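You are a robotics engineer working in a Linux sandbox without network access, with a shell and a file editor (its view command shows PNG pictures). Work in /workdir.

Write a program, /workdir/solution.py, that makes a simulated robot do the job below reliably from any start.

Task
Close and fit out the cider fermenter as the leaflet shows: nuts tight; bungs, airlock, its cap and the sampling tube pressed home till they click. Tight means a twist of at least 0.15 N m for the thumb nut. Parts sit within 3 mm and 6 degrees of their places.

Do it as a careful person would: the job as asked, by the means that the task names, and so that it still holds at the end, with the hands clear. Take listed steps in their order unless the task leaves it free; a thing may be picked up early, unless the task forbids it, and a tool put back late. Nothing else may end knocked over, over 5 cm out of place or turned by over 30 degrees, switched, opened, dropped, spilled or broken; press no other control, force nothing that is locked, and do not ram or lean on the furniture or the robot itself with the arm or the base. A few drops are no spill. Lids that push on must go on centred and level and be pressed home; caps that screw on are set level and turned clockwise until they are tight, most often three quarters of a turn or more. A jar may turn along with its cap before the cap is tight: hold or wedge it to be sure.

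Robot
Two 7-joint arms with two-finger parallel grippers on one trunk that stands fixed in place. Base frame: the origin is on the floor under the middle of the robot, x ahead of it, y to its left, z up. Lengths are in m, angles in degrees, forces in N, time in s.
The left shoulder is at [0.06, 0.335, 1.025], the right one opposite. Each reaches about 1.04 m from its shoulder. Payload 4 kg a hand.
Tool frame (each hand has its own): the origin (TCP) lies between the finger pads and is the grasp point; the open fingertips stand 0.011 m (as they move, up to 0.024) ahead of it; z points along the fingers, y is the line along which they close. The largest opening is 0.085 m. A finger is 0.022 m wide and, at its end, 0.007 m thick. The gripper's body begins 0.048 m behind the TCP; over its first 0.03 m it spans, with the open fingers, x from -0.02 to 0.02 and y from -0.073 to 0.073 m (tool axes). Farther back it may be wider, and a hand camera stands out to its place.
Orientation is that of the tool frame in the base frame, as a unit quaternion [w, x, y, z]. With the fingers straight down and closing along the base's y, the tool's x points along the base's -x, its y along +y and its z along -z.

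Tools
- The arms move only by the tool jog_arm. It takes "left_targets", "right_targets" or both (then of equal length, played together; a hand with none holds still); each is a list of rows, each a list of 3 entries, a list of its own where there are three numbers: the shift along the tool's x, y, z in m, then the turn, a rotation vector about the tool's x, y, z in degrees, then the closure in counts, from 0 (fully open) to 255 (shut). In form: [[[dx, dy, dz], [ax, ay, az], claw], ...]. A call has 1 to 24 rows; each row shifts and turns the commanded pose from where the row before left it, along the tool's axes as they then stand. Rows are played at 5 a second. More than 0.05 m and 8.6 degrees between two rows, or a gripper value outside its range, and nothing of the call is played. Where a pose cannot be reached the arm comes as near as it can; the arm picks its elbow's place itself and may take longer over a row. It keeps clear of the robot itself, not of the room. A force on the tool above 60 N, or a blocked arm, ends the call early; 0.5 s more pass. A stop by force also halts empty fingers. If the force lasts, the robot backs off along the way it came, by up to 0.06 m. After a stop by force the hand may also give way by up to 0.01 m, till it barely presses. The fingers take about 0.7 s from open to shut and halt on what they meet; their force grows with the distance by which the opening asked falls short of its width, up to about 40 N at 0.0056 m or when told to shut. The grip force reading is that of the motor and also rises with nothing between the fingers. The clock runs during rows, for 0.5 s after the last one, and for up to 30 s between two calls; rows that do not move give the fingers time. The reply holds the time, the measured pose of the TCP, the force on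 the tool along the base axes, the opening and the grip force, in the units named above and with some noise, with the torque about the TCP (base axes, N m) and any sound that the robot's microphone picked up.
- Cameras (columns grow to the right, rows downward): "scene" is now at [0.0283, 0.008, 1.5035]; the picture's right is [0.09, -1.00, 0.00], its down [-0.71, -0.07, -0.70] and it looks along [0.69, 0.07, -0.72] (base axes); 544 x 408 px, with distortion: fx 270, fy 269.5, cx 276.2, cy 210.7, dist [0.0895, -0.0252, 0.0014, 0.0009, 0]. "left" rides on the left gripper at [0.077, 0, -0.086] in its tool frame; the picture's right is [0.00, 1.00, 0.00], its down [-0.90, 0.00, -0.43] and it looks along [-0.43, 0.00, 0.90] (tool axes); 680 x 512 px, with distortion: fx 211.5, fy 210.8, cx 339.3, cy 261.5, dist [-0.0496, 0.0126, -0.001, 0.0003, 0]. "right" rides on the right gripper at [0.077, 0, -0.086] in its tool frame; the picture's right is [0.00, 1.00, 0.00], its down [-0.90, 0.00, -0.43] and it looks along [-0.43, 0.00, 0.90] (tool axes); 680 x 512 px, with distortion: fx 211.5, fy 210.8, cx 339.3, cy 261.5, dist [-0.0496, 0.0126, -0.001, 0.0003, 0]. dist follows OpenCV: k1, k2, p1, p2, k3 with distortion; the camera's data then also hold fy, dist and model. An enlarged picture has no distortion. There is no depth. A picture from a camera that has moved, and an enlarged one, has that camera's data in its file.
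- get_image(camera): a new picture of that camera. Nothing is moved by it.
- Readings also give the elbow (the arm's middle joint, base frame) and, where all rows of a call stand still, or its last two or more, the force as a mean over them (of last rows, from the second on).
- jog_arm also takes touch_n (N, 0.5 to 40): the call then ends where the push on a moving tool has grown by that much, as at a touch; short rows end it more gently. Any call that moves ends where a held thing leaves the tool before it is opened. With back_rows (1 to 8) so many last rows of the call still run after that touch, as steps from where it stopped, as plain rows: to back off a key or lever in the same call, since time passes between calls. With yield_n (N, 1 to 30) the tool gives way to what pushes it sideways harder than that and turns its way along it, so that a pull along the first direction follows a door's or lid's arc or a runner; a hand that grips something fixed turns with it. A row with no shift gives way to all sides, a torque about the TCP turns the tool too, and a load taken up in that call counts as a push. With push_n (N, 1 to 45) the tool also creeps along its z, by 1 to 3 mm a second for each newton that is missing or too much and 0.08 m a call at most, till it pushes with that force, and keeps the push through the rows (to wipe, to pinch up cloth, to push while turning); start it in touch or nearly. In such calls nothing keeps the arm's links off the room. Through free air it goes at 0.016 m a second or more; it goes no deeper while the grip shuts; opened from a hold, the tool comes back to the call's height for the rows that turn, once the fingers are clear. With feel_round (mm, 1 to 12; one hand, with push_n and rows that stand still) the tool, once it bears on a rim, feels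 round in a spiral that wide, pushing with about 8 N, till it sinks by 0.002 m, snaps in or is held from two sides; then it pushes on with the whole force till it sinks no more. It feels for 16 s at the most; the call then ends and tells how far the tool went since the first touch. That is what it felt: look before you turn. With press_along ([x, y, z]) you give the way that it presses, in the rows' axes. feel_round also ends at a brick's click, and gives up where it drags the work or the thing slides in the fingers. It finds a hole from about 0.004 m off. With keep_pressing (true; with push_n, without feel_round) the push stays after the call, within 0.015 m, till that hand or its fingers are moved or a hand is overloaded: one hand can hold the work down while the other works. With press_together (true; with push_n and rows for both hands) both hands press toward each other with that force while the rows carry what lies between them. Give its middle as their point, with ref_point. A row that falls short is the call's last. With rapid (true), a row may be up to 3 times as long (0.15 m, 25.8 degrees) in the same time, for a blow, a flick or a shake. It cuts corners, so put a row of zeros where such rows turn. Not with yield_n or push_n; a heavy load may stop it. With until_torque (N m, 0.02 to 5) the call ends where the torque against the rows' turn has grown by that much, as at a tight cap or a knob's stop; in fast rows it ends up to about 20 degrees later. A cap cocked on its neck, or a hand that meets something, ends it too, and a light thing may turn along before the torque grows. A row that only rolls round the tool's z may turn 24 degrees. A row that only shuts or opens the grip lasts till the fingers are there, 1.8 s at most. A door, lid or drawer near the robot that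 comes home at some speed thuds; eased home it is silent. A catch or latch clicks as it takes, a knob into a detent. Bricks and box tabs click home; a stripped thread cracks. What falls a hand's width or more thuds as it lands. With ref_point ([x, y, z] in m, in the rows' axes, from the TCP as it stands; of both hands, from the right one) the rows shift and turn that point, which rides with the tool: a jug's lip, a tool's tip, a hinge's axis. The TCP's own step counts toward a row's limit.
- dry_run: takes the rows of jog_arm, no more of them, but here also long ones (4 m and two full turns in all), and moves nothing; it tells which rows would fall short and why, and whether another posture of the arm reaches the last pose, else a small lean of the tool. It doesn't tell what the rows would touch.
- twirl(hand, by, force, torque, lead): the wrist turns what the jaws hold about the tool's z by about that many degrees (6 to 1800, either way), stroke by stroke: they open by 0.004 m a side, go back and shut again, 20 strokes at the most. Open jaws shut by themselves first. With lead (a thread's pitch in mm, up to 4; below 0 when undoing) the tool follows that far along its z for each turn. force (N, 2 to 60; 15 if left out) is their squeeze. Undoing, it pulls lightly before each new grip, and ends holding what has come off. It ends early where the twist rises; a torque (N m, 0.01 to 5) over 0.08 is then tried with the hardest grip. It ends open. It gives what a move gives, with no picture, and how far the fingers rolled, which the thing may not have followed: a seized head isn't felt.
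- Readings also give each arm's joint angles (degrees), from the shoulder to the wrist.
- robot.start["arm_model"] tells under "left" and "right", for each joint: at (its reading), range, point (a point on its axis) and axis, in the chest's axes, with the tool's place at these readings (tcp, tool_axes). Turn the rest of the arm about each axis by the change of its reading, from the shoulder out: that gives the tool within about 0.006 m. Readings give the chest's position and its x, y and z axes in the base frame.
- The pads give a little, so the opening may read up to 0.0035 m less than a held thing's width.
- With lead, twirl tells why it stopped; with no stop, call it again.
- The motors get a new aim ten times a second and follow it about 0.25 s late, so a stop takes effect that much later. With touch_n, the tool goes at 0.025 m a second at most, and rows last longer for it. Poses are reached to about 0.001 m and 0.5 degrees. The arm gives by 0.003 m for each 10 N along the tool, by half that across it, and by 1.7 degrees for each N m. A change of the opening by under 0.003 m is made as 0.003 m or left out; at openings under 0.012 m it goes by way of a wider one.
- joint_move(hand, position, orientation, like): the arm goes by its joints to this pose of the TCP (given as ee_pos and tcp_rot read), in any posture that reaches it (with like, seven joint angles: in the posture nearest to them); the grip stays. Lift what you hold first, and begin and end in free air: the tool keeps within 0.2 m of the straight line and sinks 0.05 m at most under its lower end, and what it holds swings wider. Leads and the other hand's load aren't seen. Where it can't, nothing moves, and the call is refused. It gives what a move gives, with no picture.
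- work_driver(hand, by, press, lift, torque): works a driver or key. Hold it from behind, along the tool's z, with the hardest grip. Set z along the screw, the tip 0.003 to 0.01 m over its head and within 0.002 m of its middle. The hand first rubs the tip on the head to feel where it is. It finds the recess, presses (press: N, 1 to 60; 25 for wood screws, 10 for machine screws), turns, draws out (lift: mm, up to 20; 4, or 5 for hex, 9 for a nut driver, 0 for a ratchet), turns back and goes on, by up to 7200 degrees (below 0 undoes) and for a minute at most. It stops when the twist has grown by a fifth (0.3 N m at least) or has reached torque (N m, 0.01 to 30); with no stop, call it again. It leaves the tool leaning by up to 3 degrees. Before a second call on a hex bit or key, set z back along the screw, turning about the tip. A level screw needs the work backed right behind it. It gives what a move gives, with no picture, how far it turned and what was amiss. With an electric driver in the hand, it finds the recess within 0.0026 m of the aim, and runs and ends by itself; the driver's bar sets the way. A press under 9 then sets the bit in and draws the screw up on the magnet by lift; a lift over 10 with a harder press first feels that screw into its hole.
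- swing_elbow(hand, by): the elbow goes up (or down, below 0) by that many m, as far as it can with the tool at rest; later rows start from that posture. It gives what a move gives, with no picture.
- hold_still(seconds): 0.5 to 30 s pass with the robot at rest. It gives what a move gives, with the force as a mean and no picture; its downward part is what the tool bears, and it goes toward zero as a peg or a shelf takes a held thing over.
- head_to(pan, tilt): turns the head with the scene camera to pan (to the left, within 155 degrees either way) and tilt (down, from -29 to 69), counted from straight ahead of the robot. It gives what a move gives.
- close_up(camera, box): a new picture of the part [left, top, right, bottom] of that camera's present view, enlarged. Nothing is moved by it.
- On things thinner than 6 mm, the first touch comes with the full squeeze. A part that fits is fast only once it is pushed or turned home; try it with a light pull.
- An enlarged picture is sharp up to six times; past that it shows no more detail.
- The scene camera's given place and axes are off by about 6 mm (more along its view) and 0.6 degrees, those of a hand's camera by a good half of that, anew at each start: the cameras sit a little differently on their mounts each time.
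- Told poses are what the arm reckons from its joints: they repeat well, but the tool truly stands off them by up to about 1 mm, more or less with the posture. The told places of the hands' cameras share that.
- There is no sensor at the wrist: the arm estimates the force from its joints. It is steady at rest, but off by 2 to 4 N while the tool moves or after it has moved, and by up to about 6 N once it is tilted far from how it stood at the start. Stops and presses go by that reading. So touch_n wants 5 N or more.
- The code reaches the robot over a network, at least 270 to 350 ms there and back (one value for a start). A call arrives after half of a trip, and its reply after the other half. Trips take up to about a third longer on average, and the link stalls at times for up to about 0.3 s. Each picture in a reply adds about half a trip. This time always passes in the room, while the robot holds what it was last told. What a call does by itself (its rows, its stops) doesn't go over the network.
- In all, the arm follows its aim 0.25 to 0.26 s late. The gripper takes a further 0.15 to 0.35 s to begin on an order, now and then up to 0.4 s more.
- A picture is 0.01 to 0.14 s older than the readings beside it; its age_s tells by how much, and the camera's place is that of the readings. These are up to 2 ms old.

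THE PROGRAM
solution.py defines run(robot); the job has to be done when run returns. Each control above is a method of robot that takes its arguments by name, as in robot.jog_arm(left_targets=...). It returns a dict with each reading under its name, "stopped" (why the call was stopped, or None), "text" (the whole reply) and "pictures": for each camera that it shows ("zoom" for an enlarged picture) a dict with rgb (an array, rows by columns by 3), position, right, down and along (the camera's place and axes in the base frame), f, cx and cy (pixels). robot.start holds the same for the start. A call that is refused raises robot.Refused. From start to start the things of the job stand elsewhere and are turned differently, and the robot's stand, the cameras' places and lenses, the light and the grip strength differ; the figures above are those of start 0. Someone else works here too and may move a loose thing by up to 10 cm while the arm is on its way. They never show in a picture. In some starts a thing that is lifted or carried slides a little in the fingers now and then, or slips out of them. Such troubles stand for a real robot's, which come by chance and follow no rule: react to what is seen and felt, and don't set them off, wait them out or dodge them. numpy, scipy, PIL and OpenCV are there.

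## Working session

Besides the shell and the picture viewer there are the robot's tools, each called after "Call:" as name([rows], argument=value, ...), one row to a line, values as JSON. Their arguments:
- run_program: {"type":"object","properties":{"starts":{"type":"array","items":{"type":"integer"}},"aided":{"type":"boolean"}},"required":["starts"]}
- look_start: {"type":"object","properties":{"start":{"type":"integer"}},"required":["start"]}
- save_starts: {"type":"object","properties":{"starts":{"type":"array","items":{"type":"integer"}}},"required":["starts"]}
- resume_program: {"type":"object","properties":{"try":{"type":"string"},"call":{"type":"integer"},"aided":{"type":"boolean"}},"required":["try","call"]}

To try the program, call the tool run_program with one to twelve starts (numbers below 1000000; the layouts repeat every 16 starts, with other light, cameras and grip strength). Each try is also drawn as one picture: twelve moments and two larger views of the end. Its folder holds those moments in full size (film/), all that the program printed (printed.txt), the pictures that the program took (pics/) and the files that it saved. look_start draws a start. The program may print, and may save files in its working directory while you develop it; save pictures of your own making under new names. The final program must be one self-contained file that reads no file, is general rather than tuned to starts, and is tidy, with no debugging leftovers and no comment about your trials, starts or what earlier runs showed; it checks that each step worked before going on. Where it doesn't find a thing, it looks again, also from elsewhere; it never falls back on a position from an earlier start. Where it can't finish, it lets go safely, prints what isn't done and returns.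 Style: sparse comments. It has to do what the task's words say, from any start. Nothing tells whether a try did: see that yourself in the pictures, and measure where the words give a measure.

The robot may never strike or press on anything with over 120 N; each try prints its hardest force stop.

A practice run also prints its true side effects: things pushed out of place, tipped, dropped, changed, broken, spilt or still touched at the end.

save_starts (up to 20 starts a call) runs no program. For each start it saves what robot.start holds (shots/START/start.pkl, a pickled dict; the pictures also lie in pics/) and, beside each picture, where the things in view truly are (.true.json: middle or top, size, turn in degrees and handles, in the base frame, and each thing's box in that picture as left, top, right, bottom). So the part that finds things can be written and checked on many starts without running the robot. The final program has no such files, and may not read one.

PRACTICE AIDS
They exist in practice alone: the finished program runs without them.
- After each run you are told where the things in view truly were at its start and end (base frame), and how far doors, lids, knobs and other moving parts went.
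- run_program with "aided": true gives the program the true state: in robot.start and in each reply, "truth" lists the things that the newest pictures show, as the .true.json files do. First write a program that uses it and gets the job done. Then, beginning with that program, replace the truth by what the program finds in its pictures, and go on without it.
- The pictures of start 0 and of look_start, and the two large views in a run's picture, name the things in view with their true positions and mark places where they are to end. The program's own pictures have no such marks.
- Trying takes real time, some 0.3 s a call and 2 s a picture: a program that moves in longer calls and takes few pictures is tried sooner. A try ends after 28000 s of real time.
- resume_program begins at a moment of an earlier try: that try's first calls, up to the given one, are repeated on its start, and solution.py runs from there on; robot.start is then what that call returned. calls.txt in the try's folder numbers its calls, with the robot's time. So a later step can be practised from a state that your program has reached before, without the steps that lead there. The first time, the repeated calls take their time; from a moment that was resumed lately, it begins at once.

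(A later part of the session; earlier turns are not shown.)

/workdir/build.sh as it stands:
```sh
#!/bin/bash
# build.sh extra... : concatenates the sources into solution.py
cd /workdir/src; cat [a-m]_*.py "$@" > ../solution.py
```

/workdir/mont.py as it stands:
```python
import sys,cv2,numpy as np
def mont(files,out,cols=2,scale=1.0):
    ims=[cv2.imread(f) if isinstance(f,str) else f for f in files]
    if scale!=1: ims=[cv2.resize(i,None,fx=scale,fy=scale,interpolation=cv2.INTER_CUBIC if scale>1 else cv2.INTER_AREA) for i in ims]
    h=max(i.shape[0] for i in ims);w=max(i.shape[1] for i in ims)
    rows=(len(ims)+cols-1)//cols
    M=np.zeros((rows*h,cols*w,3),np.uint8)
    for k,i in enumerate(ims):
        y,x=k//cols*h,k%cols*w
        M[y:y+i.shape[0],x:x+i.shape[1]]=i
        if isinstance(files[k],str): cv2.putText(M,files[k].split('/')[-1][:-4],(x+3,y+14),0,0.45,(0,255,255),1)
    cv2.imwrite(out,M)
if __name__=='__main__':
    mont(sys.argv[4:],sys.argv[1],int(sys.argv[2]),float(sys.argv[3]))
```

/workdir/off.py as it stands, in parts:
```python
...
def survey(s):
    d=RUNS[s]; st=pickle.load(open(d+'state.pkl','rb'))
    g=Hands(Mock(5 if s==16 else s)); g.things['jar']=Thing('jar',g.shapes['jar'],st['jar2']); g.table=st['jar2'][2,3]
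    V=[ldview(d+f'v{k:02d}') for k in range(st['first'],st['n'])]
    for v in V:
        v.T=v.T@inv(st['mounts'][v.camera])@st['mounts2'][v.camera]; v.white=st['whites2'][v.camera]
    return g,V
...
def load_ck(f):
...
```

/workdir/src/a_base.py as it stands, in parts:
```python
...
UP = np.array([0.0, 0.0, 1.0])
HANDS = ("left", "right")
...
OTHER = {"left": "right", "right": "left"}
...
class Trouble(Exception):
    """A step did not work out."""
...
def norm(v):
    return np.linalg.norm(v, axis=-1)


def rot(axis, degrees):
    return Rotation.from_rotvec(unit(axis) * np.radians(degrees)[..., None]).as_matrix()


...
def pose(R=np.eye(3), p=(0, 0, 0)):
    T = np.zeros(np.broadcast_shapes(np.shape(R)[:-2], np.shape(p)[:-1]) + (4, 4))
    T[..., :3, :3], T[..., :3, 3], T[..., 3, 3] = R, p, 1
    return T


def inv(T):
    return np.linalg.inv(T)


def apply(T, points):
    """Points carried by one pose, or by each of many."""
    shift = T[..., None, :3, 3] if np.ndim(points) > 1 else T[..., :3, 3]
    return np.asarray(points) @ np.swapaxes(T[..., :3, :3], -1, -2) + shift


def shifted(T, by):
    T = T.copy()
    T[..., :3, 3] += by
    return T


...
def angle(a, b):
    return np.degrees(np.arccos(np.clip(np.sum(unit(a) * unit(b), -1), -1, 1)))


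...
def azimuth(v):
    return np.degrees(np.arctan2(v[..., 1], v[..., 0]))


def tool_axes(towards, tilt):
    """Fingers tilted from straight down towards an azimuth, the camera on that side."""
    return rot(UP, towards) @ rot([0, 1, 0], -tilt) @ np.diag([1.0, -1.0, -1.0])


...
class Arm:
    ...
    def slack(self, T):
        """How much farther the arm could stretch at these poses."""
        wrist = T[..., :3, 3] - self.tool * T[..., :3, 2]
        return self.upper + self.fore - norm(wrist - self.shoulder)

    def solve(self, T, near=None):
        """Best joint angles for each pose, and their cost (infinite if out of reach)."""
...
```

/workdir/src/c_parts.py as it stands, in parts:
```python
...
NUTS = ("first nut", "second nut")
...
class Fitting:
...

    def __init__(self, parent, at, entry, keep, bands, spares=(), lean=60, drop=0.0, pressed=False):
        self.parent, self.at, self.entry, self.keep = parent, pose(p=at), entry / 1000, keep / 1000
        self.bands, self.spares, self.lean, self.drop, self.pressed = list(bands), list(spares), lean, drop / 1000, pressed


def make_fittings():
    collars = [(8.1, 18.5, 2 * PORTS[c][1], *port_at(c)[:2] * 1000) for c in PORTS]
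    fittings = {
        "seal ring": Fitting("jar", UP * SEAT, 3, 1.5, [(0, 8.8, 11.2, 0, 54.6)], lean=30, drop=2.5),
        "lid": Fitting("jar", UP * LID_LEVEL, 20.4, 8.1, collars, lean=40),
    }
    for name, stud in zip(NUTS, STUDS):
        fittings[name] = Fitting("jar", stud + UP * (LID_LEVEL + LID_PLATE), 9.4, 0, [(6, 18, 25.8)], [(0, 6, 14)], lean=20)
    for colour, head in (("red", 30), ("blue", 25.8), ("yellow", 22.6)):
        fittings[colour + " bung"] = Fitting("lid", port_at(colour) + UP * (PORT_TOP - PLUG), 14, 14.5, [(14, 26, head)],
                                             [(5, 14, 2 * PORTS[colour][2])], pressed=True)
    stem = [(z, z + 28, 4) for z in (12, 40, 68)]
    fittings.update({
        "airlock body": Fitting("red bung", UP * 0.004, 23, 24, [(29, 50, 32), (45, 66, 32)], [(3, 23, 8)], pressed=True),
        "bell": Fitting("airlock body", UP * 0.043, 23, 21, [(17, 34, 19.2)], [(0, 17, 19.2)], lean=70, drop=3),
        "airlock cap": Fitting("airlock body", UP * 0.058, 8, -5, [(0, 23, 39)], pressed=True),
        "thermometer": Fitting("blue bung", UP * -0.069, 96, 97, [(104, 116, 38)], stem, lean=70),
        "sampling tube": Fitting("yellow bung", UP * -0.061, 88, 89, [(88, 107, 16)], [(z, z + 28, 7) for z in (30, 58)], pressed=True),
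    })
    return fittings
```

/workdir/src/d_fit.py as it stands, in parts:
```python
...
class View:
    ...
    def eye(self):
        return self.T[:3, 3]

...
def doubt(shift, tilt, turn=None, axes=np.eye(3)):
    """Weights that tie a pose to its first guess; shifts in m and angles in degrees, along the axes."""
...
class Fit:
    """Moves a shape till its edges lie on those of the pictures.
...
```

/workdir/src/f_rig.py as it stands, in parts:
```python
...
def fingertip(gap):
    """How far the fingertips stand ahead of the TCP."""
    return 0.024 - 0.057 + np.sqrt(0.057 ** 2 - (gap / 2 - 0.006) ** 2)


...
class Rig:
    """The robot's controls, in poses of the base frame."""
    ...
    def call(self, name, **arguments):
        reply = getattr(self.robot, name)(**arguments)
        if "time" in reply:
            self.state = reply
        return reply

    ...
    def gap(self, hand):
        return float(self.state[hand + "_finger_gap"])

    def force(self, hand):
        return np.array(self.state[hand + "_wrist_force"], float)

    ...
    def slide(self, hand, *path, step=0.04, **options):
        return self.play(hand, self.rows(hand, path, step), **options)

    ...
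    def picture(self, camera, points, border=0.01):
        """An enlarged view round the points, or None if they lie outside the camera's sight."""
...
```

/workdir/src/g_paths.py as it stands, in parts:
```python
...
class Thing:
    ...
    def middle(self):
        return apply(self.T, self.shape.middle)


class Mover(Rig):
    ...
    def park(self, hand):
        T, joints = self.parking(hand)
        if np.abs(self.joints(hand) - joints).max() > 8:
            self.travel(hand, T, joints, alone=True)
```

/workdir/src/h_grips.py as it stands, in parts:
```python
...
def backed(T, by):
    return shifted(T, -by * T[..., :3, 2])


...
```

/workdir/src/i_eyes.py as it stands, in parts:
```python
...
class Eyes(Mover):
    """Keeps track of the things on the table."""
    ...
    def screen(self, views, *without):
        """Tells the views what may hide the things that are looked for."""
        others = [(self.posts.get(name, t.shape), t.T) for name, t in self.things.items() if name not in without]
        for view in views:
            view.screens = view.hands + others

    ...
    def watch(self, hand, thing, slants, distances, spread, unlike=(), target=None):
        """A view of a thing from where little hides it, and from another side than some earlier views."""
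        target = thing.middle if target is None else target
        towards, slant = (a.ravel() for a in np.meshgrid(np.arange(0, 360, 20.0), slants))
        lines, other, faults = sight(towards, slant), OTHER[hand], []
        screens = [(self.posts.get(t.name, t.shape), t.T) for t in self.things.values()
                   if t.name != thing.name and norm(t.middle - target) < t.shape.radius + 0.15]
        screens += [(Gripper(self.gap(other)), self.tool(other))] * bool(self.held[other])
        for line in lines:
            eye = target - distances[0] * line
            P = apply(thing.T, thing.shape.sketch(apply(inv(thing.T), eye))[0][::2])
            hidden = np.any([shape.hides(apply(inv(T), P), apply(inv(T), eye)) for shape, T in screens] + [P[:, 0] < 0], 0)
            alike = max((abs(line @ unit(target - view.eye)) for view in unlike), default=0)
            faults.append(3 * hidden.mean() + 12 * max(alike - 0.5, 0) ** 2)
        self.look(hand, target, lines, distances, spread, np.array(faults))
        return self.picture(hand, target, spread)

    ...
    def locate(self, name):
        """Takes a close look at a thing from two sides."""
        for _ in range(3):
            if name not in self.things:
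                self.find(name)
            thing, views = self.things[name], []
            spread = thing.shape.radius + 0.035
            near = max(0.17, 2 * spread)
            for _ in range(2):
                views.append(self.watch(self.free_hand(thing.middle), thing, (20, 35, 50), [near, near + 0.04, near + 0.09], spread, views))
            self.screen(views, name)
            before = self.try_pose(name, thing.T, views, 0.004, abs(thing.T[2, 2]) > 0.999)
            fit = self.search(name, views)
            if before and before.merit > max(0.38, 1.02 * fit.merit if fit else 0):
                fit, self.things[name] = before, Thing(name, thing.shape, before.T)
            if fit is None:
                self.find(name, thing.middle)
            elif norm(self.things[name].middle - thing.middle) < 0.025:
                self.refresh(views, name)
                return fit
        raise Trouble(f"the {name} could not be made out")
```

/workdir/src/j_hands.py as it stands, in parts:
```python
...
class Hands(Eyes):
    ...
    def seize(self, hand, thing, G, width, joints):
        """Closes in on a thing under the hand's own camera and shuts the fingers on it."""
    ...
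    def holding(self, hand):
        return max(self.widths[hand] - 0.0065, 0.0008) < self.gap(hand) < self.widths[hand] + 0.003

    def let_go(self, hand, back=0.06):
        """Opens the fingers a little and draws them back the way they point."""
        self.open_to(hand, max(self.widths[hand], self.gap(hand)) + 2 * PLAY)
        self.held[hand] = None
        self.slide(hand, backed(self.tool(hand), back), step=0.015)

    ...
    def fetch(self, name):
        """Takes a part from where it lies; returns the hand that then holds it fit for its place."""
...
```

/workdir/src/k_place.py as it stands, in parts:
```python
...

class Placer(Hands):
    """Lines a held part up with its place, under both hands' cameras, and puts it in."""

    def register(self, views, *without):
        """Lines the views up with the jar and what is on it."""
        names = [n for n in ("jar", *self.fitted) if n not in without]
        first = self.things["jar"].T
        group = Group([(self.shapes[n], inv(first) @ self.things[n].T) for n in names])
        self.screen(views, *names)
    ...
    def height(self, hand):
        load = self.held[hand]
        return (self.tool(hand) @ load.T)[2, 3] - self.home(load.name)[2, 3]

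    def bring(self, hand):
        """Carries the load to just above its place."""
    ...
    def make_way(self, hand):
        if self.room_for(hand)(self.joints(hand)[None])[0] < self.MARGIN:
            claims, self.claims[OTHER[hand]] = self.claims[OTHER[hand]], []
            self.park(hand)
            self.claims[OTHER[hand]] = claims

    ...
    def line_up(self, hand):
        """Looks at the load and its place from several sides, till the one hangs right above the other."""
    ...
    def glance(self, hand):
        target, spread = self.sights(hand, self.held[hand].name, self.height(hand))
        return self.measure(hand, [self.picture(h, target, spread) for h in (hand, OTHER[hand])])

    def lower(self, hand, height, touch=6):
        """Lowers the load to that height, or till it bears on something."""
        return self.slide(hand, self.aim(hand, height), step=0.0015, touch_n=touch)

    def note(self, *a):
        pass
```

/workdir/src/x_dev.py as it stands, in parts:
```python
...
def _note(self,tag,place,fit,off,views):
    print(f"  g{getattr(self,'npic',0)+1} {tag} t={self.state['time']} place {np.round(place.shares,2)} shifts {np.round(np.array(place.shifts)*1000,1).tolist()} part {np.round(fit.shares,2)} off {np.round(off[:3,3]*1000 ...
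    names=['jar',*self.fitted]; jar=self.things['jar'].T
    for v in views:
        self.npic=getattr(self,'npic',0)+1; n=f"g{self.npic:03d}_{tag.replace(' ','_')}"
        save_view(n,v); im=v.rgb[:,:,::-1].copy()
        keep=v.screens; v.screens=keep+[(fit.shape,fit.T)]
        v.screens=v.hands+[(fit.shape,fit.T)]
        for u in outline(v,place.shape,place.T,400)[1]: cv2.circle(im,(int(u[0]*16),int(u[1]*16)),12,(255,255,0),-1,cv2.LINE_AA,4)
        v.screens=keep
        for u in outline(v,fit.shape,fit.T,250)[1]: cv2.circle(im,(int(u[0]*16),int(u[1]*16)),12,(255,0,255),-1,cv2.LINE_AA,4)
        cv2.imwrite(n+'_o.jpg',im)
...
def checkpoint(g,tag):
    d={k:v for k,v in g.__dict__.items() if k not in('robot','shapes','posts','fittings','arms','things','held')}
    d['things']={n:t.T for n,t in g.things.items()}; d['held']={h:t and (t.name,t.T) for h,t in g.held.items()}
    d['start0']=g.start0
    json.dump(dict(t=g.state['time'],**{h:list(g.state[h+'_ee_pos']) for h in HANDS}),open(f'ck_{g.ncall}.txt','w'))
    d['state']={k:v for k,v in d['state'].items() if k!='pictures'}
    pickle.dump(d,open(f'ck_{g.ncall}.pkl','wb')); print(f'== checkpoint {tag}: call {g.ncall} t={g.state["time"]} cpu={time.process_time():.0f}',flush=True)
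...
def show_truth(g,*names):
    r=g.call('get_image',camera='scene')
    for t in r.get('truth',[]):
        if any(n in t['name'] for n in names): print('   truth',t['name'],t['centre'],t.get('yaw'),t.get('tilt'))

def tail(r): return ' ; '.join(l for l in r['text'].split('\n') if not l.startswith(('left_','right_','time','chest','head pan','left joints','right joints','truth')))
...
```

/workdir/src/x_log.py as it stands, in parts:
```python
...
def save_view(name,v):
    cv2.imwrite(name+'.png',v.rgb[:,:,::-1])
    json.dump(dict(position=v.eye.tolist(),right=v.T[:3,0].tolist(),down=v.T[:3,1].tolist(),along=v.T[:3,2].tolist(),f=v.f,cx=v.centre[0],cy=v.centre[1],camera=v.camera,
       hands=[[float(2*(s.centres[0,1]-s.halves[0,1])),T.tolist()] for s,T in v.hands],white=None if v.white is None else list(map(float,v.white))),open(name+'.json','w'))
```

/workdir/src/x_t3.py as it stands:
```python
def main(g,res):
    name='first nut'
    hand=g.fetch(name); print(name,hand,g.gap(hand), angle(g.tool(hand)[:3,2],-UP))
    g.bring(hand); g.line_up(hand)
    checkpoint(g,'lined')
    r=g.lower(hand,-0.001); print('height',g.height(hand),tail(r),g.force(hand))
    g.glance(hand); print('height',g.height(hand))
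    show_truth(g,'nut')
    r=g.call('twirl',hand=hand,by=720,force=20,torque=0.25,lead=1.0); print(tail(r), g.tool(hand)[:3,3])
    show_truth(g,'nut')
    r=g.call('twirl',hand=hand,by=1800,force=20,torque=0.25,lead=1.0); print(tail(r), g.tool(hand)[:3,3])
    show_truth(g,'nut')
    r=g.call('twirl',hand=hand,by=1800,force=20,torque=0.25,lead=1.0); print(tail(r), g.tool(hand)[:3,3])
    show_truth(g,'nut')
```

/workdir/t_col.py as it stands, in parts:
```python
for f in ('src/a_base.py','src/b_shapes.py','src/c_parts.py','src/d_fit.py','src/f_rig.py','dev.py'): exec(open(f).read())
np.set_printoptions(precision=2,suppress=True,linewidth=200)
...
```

```bash
cd /workdir; python3 mont.py /tmp/m.jpg 3 0.6 runs/014_start0/pics/*zoom.png; cat > /tmp/d.py <<'EOF'
exec(open('off.py').read())
g=load_ck('runs/011_start0/ck_126.pkl'); print({n:(t.middle.round(4),round(angle(t.T[:3,2],UP))) for n,t in g.things.items() if 'nut' in n})
g=load_ck('runs/014_start0/ck_140.pkl'); print({n:(t.middle.round(4),round(angle(t.T[:3,2],UP))) for n,t in g.things.items() if 'nut' in n})
EOF
OMP_NUM_THREADS=1 python3 /tmp/d.py
```

```text
{'first nut': (array([0.5674, 0.2326, 0.7485]), 0), 'second nut': (array([0.7293, 0.2044, 0.7487]), 1)}
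{'second nut': (array([0.7293, 0.2044, 0.7487]), 1), 'first nut': (array([0.5661, 0.315 , 0.7574]), 94)}
```

View /tmp/m.jpg

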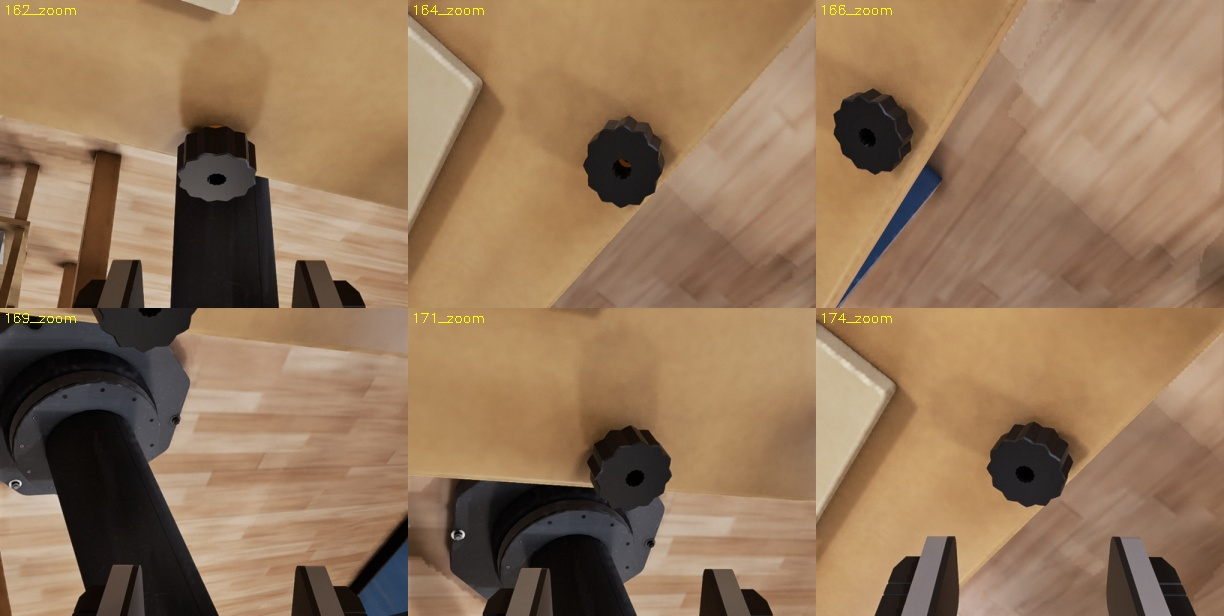

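```bash
cd /workdir; python3 - <<'EOF'
def sub(f,a,b,c=1):
    s=open(f).read(); assert a in s,(f,a); open(f,'w').write(s.replace(a,b,c))
f='src/i_eyes.py'
sub(f,'''            faults.append(3 * hidden.mean() + 12 * max(alike - 0.5, 0) ** 2)''','''            against_trunk = angle(line * (1, 1, 0), -target * (1, 1, 0)) < 40 and target[0] < 0.65
            faults.append(3 * hidden.mean() + 12 * max(alike - 0.5, 0) ** 2 + 2 * against_trunk)''')
sub(f,'''            if before and before.merit > max(0.38, 1.02 * fit.merit if fit else 0):''','''            rival = fit.merit * (1.02 if norm(self.things[name].middle - thing.middle) < 0.015 else 0.7) if fit else 0
            if before and before.merit > max(0.36, rival):''')
sub('src/c_parts.py','[(6, 18, 25.8)]','[(6, 18, 27)]')
s=open('src/x_log.py').read()
s+='''
_pic=Rig.picture
def _saved(self,*a,**k):
    v=_pic(self,*a,**k)
    if v is not None:
        json.dump(dict(position=v.eye.tolist(),right=v.T[:3,0].tolist(),down=v.T[:3,1].tolist(),along=v.T[:3,2].tolist(),f=v.f,cx=v.centre[0],cy=v.centre[1],camera=v.camera,
          hands=[[float(2*(s.centres[0,1]-s.halves[0,1])),T.tolist()] for s,T in v.hands],white=None if v.white is None else list(map(float,v.white))),open(f'p{self.ncall:04d}.json','w'))
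        cv2.imwrite(f'p{self.ncall:04d}.png',v.rgb[:,:,::-1],[cv2.IMWRITE_PNG_COMPRESSION,1]); v.n=self.ncall
    return v
Rig.picture=_saved
_try=Eyes.try_pose
def _tried(self,name,T,views,*a,**k):
    f=_try(self,name,T,views,*a,**k)
    if f and getattr(self,'table_done',True) and len(views)<6: open('log.txt','a').write(f'   try {name} {[v.n for v in views]} at {apply(f.T,f.shape.middle).round(4)} tilt {angle(f.T[:3,2],UP):.0f} share {f.share:.2f} col {f.colour:.2f} merit {f.merit:.2f}\\n')
    return f
Eyes.try_pose=_tried
'''
open('src/x_log.py','w').write(s)
sub('src/x_dev.py',"""        self.npic=getattr(self,'npic',0)+1; n=f"g{self.npic:03d}_{tag.replace(' ','_')}"
        save_view(n,v); im""","""        n=f"p{v.n:04d}"
        im""")
sub('src/x_dev.py',"""g{getattr(self,'npic',0)+1} {tag}""","""p{[v.n for v in views]} {tag}""")
EOF
./build.sh x_log.py x_dev.py x_t3.py
```

```text
(no output)
```

Call:
resume_program(try="011_start0", call=126, aided=true)

```text
start 0: the program ran to its end; ended at 523 s after 38 calls; force stops 0; side effects: none; picture: runs/015_start0/film.png
truly, at the start (base frame, m): cider fermenter middle [0.728, 0.057, 0.828], turned -101.0 degrees; seal ring middle [0.881, -0.321, 0.752], turned -46.0 degrees; fermenter lid middle [0.805, 0.382, 0.771], turned -90.0 degrees; airlock bell middle [0.708, -0.318, 0.767], turned 42.0 degrees; thermometer middle [0.69, -0.217, 0.761], turned 20.0 degrees; thumb nut middle [0.729, 0.204, 0.749], turned 153.0 degrees; thumb nut middle [0.567, 0.232, 0.749], turned 67.0 degrees; red bung middle [0.666, 0.488, 0.764], turned -90.0 degrees; blue bung middle [0.666, 0.436, 0.764], turned -90.0 degrees; yellow bung middle [0.668, 0.533, 0.753], turned 108.0 degrees;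 airlock body middle [0.584, 0.055, 0.756], turned -51.0 degrees; airlock cap middle [0.728, -0.395, 0.76], turned -177.0 degrees; sampling tube middle [0.714, -0.154, 0.81], turned -76.0 degrees
truly, at the end (base frame, m): cider fermenter middle [0.728, 0.058, 0.828], turned -101.0 degrees; seal ring middle [0.716, 0.061, 0.89], turned -26.0 degrees; fermenter lid middle [0.731, 0.057, 0.905], turned -101.0 degrees; airlock bell middle [0.708, -0.318, 0.767], turned 42.0 degrees; thermometer middle [0.69, -0.217, 0.761], turned 20.0 degrees; thumb nut middle [0.729, 0.204, 0.749], turned 153.0 degrees; thumb nut middle [0.732, 0.142, 0.912], turned 51.0 degrees; red bung middle [0.666, 0.488, 0.764], turned -90.0 degrees; blue bung middle [0.666, 0.436, 0.764], turned -90.0 degrees; yellow bung middle [0.668, 0.533, 0.753], turned 108.0 degrees; airlock body middle [0.584, 0.055, 0.756], turned -51.0 degrees; airlock cap middle [0.728, -0.395, 0.76], turned -177.0 degrees; sampling tube middle [0.714, -0.154, 0.81], turned -76.0 degrees; lid board middle [0.76, 0.382, 0.752], turned -90.0 degrees; cider fermenter leaflet middle [1.046, 0.338, 0.873], turned -89.0 degrees; airlock board middle [0.736, -0.246, 0.78], turned -76.0 degrees
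resumed /workdir/runs/011_start0/ck_126.pkl 260.2 259.8
first nut left 0.0269 5.156512575563567
  p[145, 148] first nut t=301.3 place [0.59 0.75] shifts [[-0.1, -0.1, 0.1], [0.7, 0.3, -0.2]] part [0.5  0.66] off [-0.17 -0.14  1.68] [-1.1  1.6 -0. ]
  p[152, 153] first nut t=307.6 place [0.65 0.72] shifts [[-0.3, 0.0, -0.3], [0.6, 0.2, -0.2]] part [0.5  0.58] off [ 0.15 -0.1   0.36] [ 0. -0. -0.]
== checkpoint lined: call 154 t=310.4 cpu=5
height 0.006380551484612251 stopped in row 10 (left hand): the force on the tool changed by as much as was asked; the commanded pose now lies on the row's line, as far along as the tool got [-0.5  0.5  0.3]
  p[156, 157] first nut t=313.4 place [0.62 0.72] shifts [[-0.6, -0.2, -0.5], [0.5, 0.1, -0.3]] part [0.49 0.6 ] off [-0.91  0.34 -0.51] [0.3 0.7 0. ]
height 0.005867142277742654
   truth thumb nut [0.729, 0.204, 0.749] 153.0 0
   truth thumb nut [0.732, 0.141, 0.918] 87.0 0
fingers rolled: 720.0 ; strokes: 6 [0.7304 0.1404 0.9326]
   truth thumb nut [0.729, 0.204, 0.749] 153.0 0
   truth thumb nut [0.732, 0.141, 0.916] 101.0 0
fingers rolled: 890.0 ; strokes: 6 [0.7311 0.1418 0.9303]
   truth thumb nut [0.729, 0.204, 0.749] 153.0 0
   truth thumb nut [0.732, 0.141, 0.914] -70.0 0
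fingers rolled: 579.0 ; strokes: 7 ; stopped: the twist at the wrist rose to the torque asked for [0.7311 0.1412 0.9291]
   truth thumb nut [0.729, 0.204, 0.749] 153.0 0
   truth thumb nut [0.732, 0.142, 0.912] 51.0 0
```

```bash
cd /workdir; grep -v "try " runs/015_start0/log.txt | tail -12 | cut -c1-330; python3 mont.py /tmp/m.jpg 4 0.55 runs/015_start0/p01{45,48,56,57}_o.jpg
```

```text
#153 close_up  {'camera': 'right', 'box': [282, 198, 395, 283]}
#154 jog_arm left {} rows=1 t=310.4 p=[0.7268, 0.1412, 0.9442] q=[12, 57, -18, 35, 17, 84, -11] F=[-0.1, -0.4, -1.2] M=[0.04, -0.06, -0.03] gap=0.0269 gf=39.9 | 
#155 jog_arm left {'touch_n': 6} rows=11 t=313.4 p=[0.7273, 0.1413, 0.9355] q=[12, 57, -17, 36, 17, 82, -11] F=[-0.5, 0.5, 0.3] M=[-0.15, -0.04, -0.04] gap=0.0269 gf=39.9 | stopped in row 10 (left hand): the force on the tool changed by as much as was asked; the commanded pose now lies on the row's line, as far along as the tool
#156 close_up  {'camera': 'left', 'box': [250, 232, 429, 367]}
#157 close_up  {'camera': 'right', 'box': [279, 204, 392, 289]}
#158 get_image  {'camera': 'scene'}
#159 twirl left {'by': 720, 'force': 20, 'torque': 0.25, 'lead': 1.0} rows=0 t=380.1 p=[0.7304, 0.1404, 0.9326] q=[16, 57, -2, 35, 4, 82, -7] F=[-0.4, 0.2, 0.9] M=[-0.14, -0.13, -0.01] gap=0.0394 gf=0.1 | fingers rolled: 720.0 ; strokes: 6
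#160 get_image  {'camera': 'scene'}
#161 twirl left {'by': 1800, 'force': 20, 'torque': 0.25, 'lead': 1.0} rows=0 t=446.8 p=[0.7311, 0.1418, 0.9303] q=[10, 59, -25, 35, 25, 83, 157] F=[-0.1, -0.3, -0.7] M=[0.01, 0.0, -0.17] gap=0.0377 gf=0.1 | fingers rolled: 890.0 ; strokes: 6
#162 get_image  {'camera': 'scene'}
#163 twirl left {'by': 1800, 'force': 20, 'torque': 0.25, 'lead': 1.0} rows=0 t=522.7 p=[0.7311, 0.1412, 0.9291] q=[18, 57, 4, 37, -2, 81, -15] F=[-0.1, 0.6, -0.4] M=[-0.07, 0.14, -0.22] gap=0.0371 gf=0.0 | fingers rolled: 579.0 ; strokes: 7 ; stopped: the twist at the wrist rose to the torque asked for
#164 get_image  {'camera': 'scene'}
```

View /tmp/m.jpg

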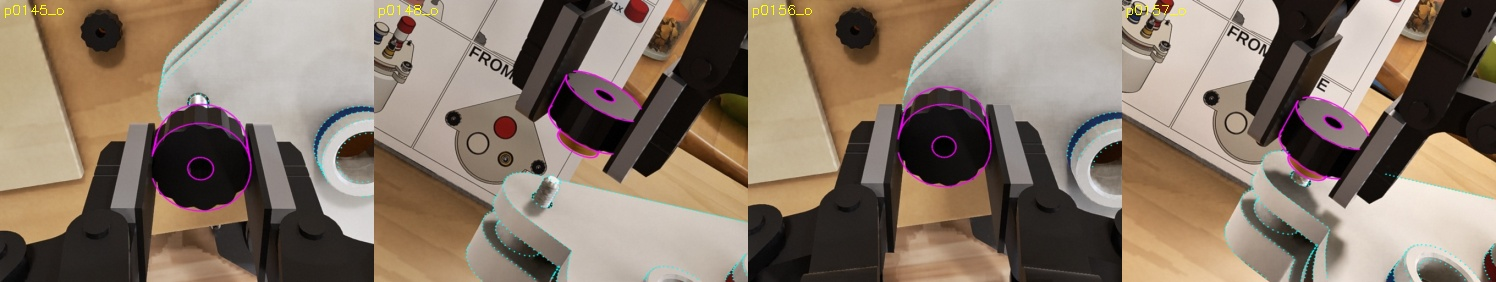

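```bash
cd /workdir; python3 - <<'EOF'
f='src/k_place.py'
s=open(f).read()
a=s.index('    def note(')
s=s[:a]+'''    def enter(self, hand):
        """Lowers the load into its place, as far as it goes without force."""
        name = self.held[hand].name
        fitting = self.fittings[name]
        for _ in range(4):
            self.line_up(hand)
            rest = self.force(hand)
            for _ in range(3):
                self.lower(hand, fitting.drop or -0.001)
                if self.height(hand) < fitting.drop + fitting.rest + 0.001 or (self.force(hand) - rest)[2] > 4:
                    break
            self.glance(hand)
            now = inv(self.home(name)) @ self.tool(hand) @ self.held[hand].T
            print("   entered", name, now[:3, 3] * 1000, angle(now[:3, 2], UP), self.force(hand) - rest)
            if now[2, 3] < fitting.drop + fitting.rest + 0.002 and norm(now[:2, 3]) < 0.002 and angle(now[:3, 2], UP) < 6:
                return rest
            self.slide(hand, shifted(self.aims[hand], UP * (fitting.entry + 0.01 - now[2, 3])), step=0.005)
        raise Trouble(f"the {name} does not go in")

    def press(self, hand, rest, room):
        """Pushes straight down, harder and harder, till something clicks or the tool has gone that far."""
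        start = self.tool(hand)[2, 3]
        for push in (10, 15, 20, 25, 30, 35, 40, 45, 48, 51):
            lack, along = self.force(hand) - rest - push * UP, self.tool(hand)[:3, 2]
            lack[:2] *= 0.6
            reply = self.slide(hand, shifted(self.aims[hand], GIVE * (lack + along * (along @ lack))), step=0.002)
            print("   press", push, self.force(hand) - rest, round((start - self.tool(hand)[2, 3]) * 1000, 1), room, tail(reply))
            clicked = "click" in reply["text"]
            if clicked or reply["stopped"] or start - self.tool(hand)[2, 3] > room:
                break
        self.slide(hand, self.tool(hand), step=0.004)
        return clicked

    def upright_grips(self, name):
        """Hand, pose and posture to hold a nut on its stud as upright as the arms reach."""
        place, found = self.things[name].T[:3, 3] + UP * (0.005 + fingertip(0.027)), []
        for hand in HANDS:
            arm = self.arms[hand]
            for lean in range(7):
                R = tool_axes(azimuth(place - arm.shoulder), float(lean)) @ rot(UP, np.arange(-90, 91, 30.0))
                joints, cost = arm.solve(pose(R, place))
                if arm.slack(backed(pose(R[0], place), 0.03)) > 0.004:
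                    found.append((cost.min() + lean / 2, hand, pose(R[cost.argmin()], place), joints[cost.argmin()]))
        if min((f[0] for f in found), default=np.inf) == np.inf:
            raise Trouble(f"the {name} is out of reach")
        return min(found, key=lambda f: f[0])[1:]

    def screw(self, hand, name):
        """Turns a nut that sits on its stud till it is tight."""
        if hand is None or angle(self.tool(hand)[:3, 2], -UP) > 6:
            if hand:
                self.release(hand)
            hand, tool, joints = self.upright_grips(name)
            self.seize(hand, self.things[name], inv(self.things[name].T) @ tool, 0.027, joints)
        self.release(hand, 0)
        self.claims[hand] = [self.joints(hand) * (1, 1, 1, 1, 1, 1, 0) + (0, 0, 0, 0, 0, 0, q) for q in range(-150, 151, 60)]
        self.make_way(OTHER[hand])
        for _ in range(6):
            reply = self.call("twirl", hand=hand, by=1800, force=20, torque=NUT_TORQUE, lead=1.0)
            self.aims[hand] = self.tool(hand)
            print("   twirl", tail(reply), self.tool(hand)[:3, 3], angle(self.tool(hand)[:3, 2], -UP))
            if "stopped" in reply["text"]:
                break
        self.claims[hand] = []
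        self.let_go(hand, 0.035)
        return hand

    def release(self, hand, back=0.05):
        """Leaves the load where it is."""
        load = self.held[hand]
        self.things[load.name] = Thing(load.name, load.shape, self.tool(hand) @ load.T)
        if back:
            self.let_go(hand, back)
        self.held[hand], self.claims[hand] = None, []

    def inspect(self, name):
        """Looks how a part sits; returns its pose against its place, or None if it is not there."""
        shape, home = self.shapes[name], self.home(name)
        target, spread = apply(home, UP * (shape.height + self.fittings[name].entry) / 2), max(shape.main.radius + 0.02, 0.04)
        views = [view for view in (self.picture(hand, target, spread) for hand in HANDS) if view]
        self.register(views, name)
        self.screen(views, name)
        home = self.home(name)
        ties = doubt(0.003, 3, 0.1 if shape.round else 1)
        fits = [Fit(shape, shifted(home, UP * z), views, ties, (2, 1.2, 0.7, 0.5, 0.4), slack=0.3, count=250) for z in (0, 0.003, 0.007)]
        fit = max(fits, key=lambda f: f.share)
        off = inv(home) @ fit.T
        print("   inspect", name, [v.n for v in views], np.round(fit.shares, 2), off[:3, 3] * 1000, round(angle(off[:3, 2], UP), 1))
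        return off

    def install(self, name):
        fitting, hand = self.fittings[name], self.fetch(name)
        print(name, hand, self.gap(hand), "lean", round(angle(self.tool(hand)[:3, 2], -UP)), self.state["time"])
        self.bring(hand)
        rest = self.enter(hand)
        if fitting.pressed:
            self.press(hand, rest, self.height(hand) + 0.003)
        if name in NUTS:
            self.screw(hand, name)
        else:
            self.release(hand)
        off = self.inspect(name)
        self.things[name].T = self.home(name) @ (pose(rot(UP, azimuth(off[:3, 0])), off[:3, 3] * (1, 1, 0)) if name == "lid" else np.eye(4))
        self.fitted.append(name)

    def note(self, *a):
        pass
'''
s=s.replace('class Placer(Hands):','GIVE = 0.00015\nNUT_TORQUE = 0.25\n\n\nclass Placer(Hands):')
open(f,'w').write(s)
f='src/c_parts.py'
s=open(f).read()
s=s.replace('lean=60, drop=0.0, pressed=False):','lean=60, drop=0.0, rest=0.0, pressed=False):')
s=s.replace("drop / 1000, pressed\n","drop / 1000, pressed\n        self.rest = rest / 1000\n")
s=s.replace("[(0, 6, 14)], lean=20)","[(0, 6, 14)], lean=20, rest=6)")
s=s.replace("PORTS[colour][2])], pressed=True)","PORTS[colour][2])], rest=9, pressed=True)")
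s=s.replace("[(3, 23, 8)], pressed=True)","[(3, 23, 8)], rest=18, pressed=True)")
s=s.replace("[(0, 23, 39)], pressed=True)","[(0, 23, 39)], rest=7, pressed=True)")
s=s.replace("(30, 58)], pressed=True)","(30, 58)], rest=80, pressed=True)")
open(f,'w').write(s)
EOF
cat > src/x_t4.py <<'EOF'
def main(g,res):
    if not res: g.survey(); checkpoint(g,'survey')
    for name in g.fittings:
        if name in g.fitted or name in SKIP: continue
        g.install(name)
        tn={'lid':'fermenter lid','first nut':'nut','second nut':'nut'}.get(name,name)
        show_truth(g,tn); print('   home',apply(g.things[name].T,g.shapes[name].middle))
        checkpoint(g,name)
    for h in HANDS: g.park(h)
SKIP=NUTS
EOF
./build.sh x_log.py x_dev.py x_t4.py
```

```text
(no output)
```

Call:
resume_program(try="011_start0", call=126, aided=true)

```text
start 0: the program ran to its end; ended at 290 s after 16 calls; force stops 0; side effects: none; picture: runs/016_start0/film.png
truly, at the start (base frame, m): cider fermenter middle [0.728, 0.057, 0.828], turned -101.0 degrees; seal ring middle [0.881, -0.321, 0.752], turned -46.0 degrees; fermenter lid middle [0.805, 0.382, 0.771], turned -90.0 degrees; airlock bell middle [0.708, -0.318, 0.767], turned 42.0 degrees; thermometer middle [0.69, -0.217, 0.761], turned 20.0 degrees; thumb nut middle [0.729, 0.204, 0.749], turned 153.0 degrees; thumb nut middle [0.567, 0.232, 0.749], turned 67.0 degrees; red bung middle [0.666, 0.488, 0.764], turned -90.0 degrees; blue bung middle [0.666, 0.436, 0.764], turned -90.0 degrees; yellow bung middle [0.668, 0.533, 0.753], turned 108.0 degrees; airlock body middle [0.584, 0.055, 0.756], turned -51.0 degrees; airlock cap middle [0.728, -0.395, 0.76], turned -177.0 degrees; sampling tube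 middle [0.714, -0.154, 0.81], turned -76.0 degrees
truly, at the end (base frame, m): cider fermenter middle [0.728, 0.057, 0.828], turned -101.0 degrees; seal ring middle [0.716, 0.06, 0.89], turned -26.0 degrees; fermenter lid middle [0.73, 0.057, 0.904], turned -101.0 degrees; airlock bell middle [0.708, -0.318, 0.767], turned 42.0 degrees; thermometer middle [0.69, -0.217, 0.761], turned 20.0 degrees; thumb nut middle [0.729, 0.204, 0.749], turned 153.0 degrees; thumb nut middle [0.567, 0.232, 0.749], turned 67.0 degrees; red bung middle [0.666, 0.488, 0.764], turned -82.0 degrees; blue bung middle [0.666, 0.436, 0.764], turned -90.0 degrees; yellow bung middle [0.668, 0.533, 0.753], turned 108.0 degrees; airlock body middle [0.584, 0.055, 0.756], turned -51.0 degrees; airlock cap middle [0.728, -0.395, 0.76], turned -177.0 degrees; sampling tube middle [0.714, -0.154, 0.81], turned -76.0 degrees; lid board middle [0.76, 0.382, 0.752], turned -90.0 degrees; airlock board middle [0.736, -0.246, 0.78], turned -76.0 degrees; cider fermenter leaflet middle [1.046, 0.338, 0.873], turned -89.0 degrees
resumed /workdir/runs/011_start0/ck_126.pkl 260.2 259.8
== checkpoint crash: call 142 t=289.9 cpu=4
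         
line 2138, in main
    g.install(name)
    
line 2014, in install
    fitting, hand = self.fittings[name], self.fetch(name)
                                         
line 1788, in fetch
    self.seize(hand, self.things[name], G, width, joints)
    
line 1757, in seize
    raise Trouble(f"the fingers missed the {name}")
<run_path>.Trouble: the fingers missed the red bung
```

```bash
cd /workdir; tail -14 runs/016_start0/log.txt | cut -c1-250; ls runs/016_start0/p0*.png; python3 mont.py /tmp/m.jpg 3 0.6 runs/016_start0/p0*.png
```

```text
   try red bung [129, 132] at [0.666  0.487  0.7649] tilt 0 share 0.84 col 0.95 merit 0.87
   try red bung [129, 132] at [0.6698 0.486  0.76  ] tilt 177 share 0.26 col 0.93 merit 0.27
   try blue bung [129, 132] at [0.6662 0.4361 0.7668] tilt 0 share 0.83 col 0.97 merit 0.87
   try yellow bung [129, 132] at [0.6688 0.5323 0.7562] tilt 0 share 0.81 col 0.83 merit 0.84
#133 jog_arm left {} rows=2 t=272.4 p=[0.6704, 0.5093, 0.8339] q=[-30, 73, -16, 26, -7, 97, -57] F=[-0.4, 0.6, 0.6] M=[-0.12, -0.05, -0.06] gap=0.0394 gf=0.2 | 
#134 joint_move left {'position': [0.7, 0.523, 0.923], 'like': [-28.347, 53.437, -11.567, 47.471, -7.051, 75.862, -51.699]} rows=0 t=275.4 p=[0.6996, 0.5227, 0.9229] q=[-28, 54, -11, 47, -7, 76, -52] F=[-0.3, 0.1, 0.6] M=[-0.11, -0.06, -0.2] gap=0.03
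#135 joint_move left {'position': [0.648, 0.476, 0.85], 'like': [-11.509, 41.554, 0.0, 85.818, 7.745, 38.603, -23.94]} rows=0 t=278.3 p=[0.6472, 0.4758, 0.8494] q=[-11, 42, 1, 86, 7, 39, -23] F=[0.9, -1.2, -0.1] M=[0.18, 0.24, -0.08] gap=0.0394 gf=0.
#136 jog_arm left {} rows=1 t=279.6 p=[0.6504, 0.4788, 0.8346] q=[-11, 43, 1, 86, 7, 37, -23] F=[0.3, -0.3, 0.3] M=[-0.07, 0.04, -0.06] gap=0.0394 gf=0.0 | 
#137 close_up  {'camera': 'left', 'box': [283, 223, 397, 308]}
#138 jog_arm left {} rows=2 t=281.8 p=[0.6552, 0.4813, 0.8151] q=[-12, 46, 1, 85, 7, 35, -23] F=[0.9, 0.3, -0.4] M=[-0.08, 0.19, -0.08] gap=0.0394 gf=0.1 | 
#139 jog_arm left {'touch_n': 7} rows=9 t=284.4 p=[0.6605, 0.4844, 0.791] q=[-12, 48, 1, 85, 7, 33, -23] F=[0.7, 0.0, -0.5] M=[-0.2, 0.11, -0.07] gap=0.0394 gf=0.0 | 
#140 jog_arm left {} rows=2 t=286.2 p=[0.661, 0.4843, 0.7915] q=[-12, 48, 1, 85, 7, 33, -23] F=[0.7, 0.4, 0.8] M=[-0.18, 0.04, -0.13] gap=0.0224 gf=39.7 | 
#141 jog_arm left {} rows=2 t=288.2 p=[0.661, 0.4842, 0.7914] q=[-12, 48, 1, 85, 7, 33, -23] F=[0.7, 0.1, -0.2] M=[-0.16, 0.1, -0.08] gap=0.0405 gf=0.0 | 
#142 jog_arm left {} rows=4 t=289.9 p=[0.6476, 0.4766, 0.8491] q=[-12, 42, 1, 86, 6, 39, -22] F=[0.1, -0.3, -0.7] M=[-0.12, -0.08, -0.1] gap=0.0405 gf=0.1 | 
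runs/016_start0/p0129.png
runs/016_start0/p0132.png
runs/016_start0/p0137.png
```

View /tmp/m.jpg

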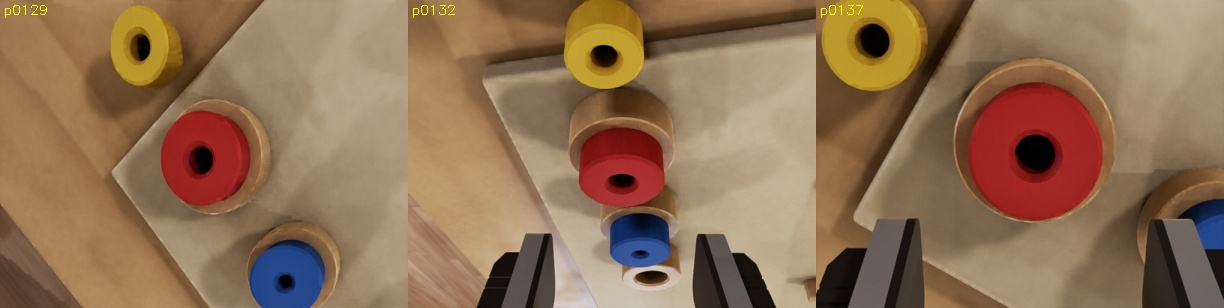

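```bash
cd /workdir; python3 - <<'EOF'
def sub(f,a,b,c=1):
    s=open(f).read(); assert a in s,(f,a); open(f,'w').write(s.replace(a,b,c))
sub('src/j_hands.py','max(self.widths[hand] - 0.0065, 0.0008) < self.gap(hand)','max(0.6 * self.widths[hand] - 0.002, 0.0008) < self.gap(hand)')
EOF
./build.sh x_log.py x_dev.py x_t4.py
```

```text
(no output)
```

Call:
resume_program(try="011_start0", call=126, aided=true)

```text
start 0: the program ran to its end; ended at 451 s after 117 calls; force stops 0; side effects: wj blue bung is still touched; picture: runs/017_start0/film.png
truly, at the start (base frame, m): cider fermenter middle [0.728, 0.057, 0.828], turned -101.0 degrees; seal ring middle [0.881, -0.321, 0.752], turned -46.0 degrees; fermenter lid middle [0.805, 0.382, 0.771], turned -90.0 degrees; airlock bell middle [0.708, -0.318, 0.767], turned 42.0 degrees; thermometer middle [0.69, -0.217, 0.761], turned 20.0 degrees; thumb nut middle [0.729, 0.204, 0.749], turned 153.0 degrees; thumb nut middle [0.567, 0.232, 0.749], turned 67.0 degrees; red bung middle [0.666, 0.488, 0.764], turned -90.0 degrees; blue bung middle [0.666, 0.436, 0.764], turned -90.0 degrees; yellow bung middle [0.668, 0.533, 0.753], turned 108.0 degrees; airlock body middle [0.584, 0.055, 0.756], turned -51.0 degrees; airlock cap middle [0.728, -0.395, 0.76], turned -177.0 degrees; sampling tube middle [0.714, -0.154, 0.81], turned -76.0 degrees
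truly, at the end (base frame, m): cider fermenter middle [0.728, 0.057, 0.828], turned -101.0 degrees; seal ring middle [0.716, 0.06, 0.891], turned -26.0 degrees; fermenter lid middle [0.729, 0.058, 0.905], turned -101.0 degrees; airlock bell middle [0.708, -0.318, 0.767], turned 42.0 degrees; thermometer middle [0.69, -0.217, 0.761], turned 20.0 degrees; thumb nut middle [0.729, 0.204, 0.749], turned 153.0 degrees; thumb nut middle [0.567, 0.232, 0.749], turned 67.0 degrees; red bung middle [0.746, 0.054, 0.917], turned -138.0 degrees; blue bung middle [0.705, 0.09, 0.936], turned -116.0 degrees; yellow bung middle [0.668, 0.533, 0.753], turned 108.0 degrees; airlock body middle [0.584, 0.055, 0.756], turned -51.0 degrees; airlock cap middle [0.728, -0.395, 0.76], turned -177.0 degrees; sampling tube middle [0.714, -0.154, 0.81], turned -76.0 degrees; airlock board middle [0.736, -0.246, 0.78], turned -76.0 degrees; lid board middle [0.76, 0.382, 0.752], turned -90.0 degrees; cider fermenter leaflet middle [1.046, 0.338, 0.873], turned -89.0 degrees
16] -139.0 3
   home [0.7467 0.0536 0.9129]
== checkpoint red bung: call 175 t=338.4 cpu=7
blue bung left 0.0218 lean 5 367.9
  p[196, 198] blue bung t=389.6 place [0.73 0.57] shifts [[-0.3, 0.1, -0.1], [-0.3, -0.2, 0.2]] part [0.75 0.79] off [-0.54  0.05 -2.24] [ 0.3  0.1 -0.2]
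  p[200, 201] blue bung t=392.3 place [0.76 0.59] shifts [[-0.3, -0.0, -0.1], [-0.2, -0.1, 0.2]] part [0.77 0.81] off [0.02 0.1  0.24] [ 0.1 -0.  -0. ]
  p[206, 207] blue bung t=402.8 place [0.77 0.58] shifts [[-0.0, 0.1, 0.1], [-0.1, -0.1, 0.1]] part [0.77 0.76] off [ 0.05  0.18 -0.03] [ 0.2 -0.1 -0. ]
   entered blue bung [ 0.3751  0.4654 11.3807] 0.4566528041484853 [ 0.6 -0.1  1.6]
  p[210, 212] blue bung t=409.4 place [0.73 0.58] shifts [[0.6, -0.4, -0.2], [0.5, -0.5, 0.1]] part [0.76 0.79] off [ 0.89 -0.31 -0.13] [-0.1  0.   0. ]
  p[214, 215] blue bung t=411.9 place [0.73 0.58] shifts [[0.4, -0.1, -0.2], [0.2, -0.4, 0.2]] part [0.76 0.77] off [-0.23 -0.09  0.35] [ 0. -0. -0.]
  p[220, 221] blue bung t=421.8 place [0.74 0.58] shifts [[0.3, -0.2, -0.1], [0.3, -0.2, 0.1]] part [0.78 0.74] off [ 0.01  0.4  -0.09] [ 0.  -0.1 -0. ]
   entered blue bung [-0.3491  0.7604 11.5867] 0.10593748761138198 [1.3 0.3 1.1]
  p[224, 226] blue bung t=428.3 place [0.24 0.58] shifts [[-0.2, 0.6, -1.3], [0.3, -0.2, 0.1]] part [0.81 0.79] off [ 0.49 -0.69 -0.53] [-0.1 -0.3 -0.2]
  p[228, 229] blue bung t=430.8 place [0.72 0.59] shifts [[-0.0, -0.1, -0.1], [0.2, -0.1, 0.0]] part [0.62 0.8 ] off [-0.83  0.34  0.53] [ 0.1  0.1 -0. ]
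  p[231, 232] blue bung t=433.7 place [0.74 0.59] shifts [[-0.0, -0.0, -0.1], [0.1, -0.0, 0.0]] part [0.77 0.81] off [-0.03  0.08  0.13] [-0.   0.2 -0. ]
  p[237, 238] blue bung t=443.7 place [0.74 0.58] shifts [[0.2, -0.1, -0.2], [0.1, -0.0, -0.0]] part [0.78 0.73] off [ 0.17  0.11 -0.29] [ 0.  0. -0.]
   entered blue bung [-0.2295  0.658  11.2961] 0.24629542680524885 [ 1.1 -0.6 -0.7]
  p[241, 243] blue bung t=450.1 place [0.26 0.15] shifts [[0.2, 0.6, -0.9], [-0.3, -0.6, 0.6]] part [0.79 0.74] off [-0.28  0.35 -0.19] [-0.1 -0.5 -0. ]
== checkpoint crash: call 243 t=450.1 cpu=19
         
line 2138, in main
    g.install(name)
    
line 2017, in install
    rest = self.enter(hand)
line 1928, in enter
    self.line_up(hand)
    
line 1909, in line_up
    change = self.measure(hand, views, turn > 0)
line 1896, in measure
    raise Trouble(f"the {self.held[hand].name} and its place could not be made out")
<run_path>.Trouble: the blue bung and its place could not be made out
```

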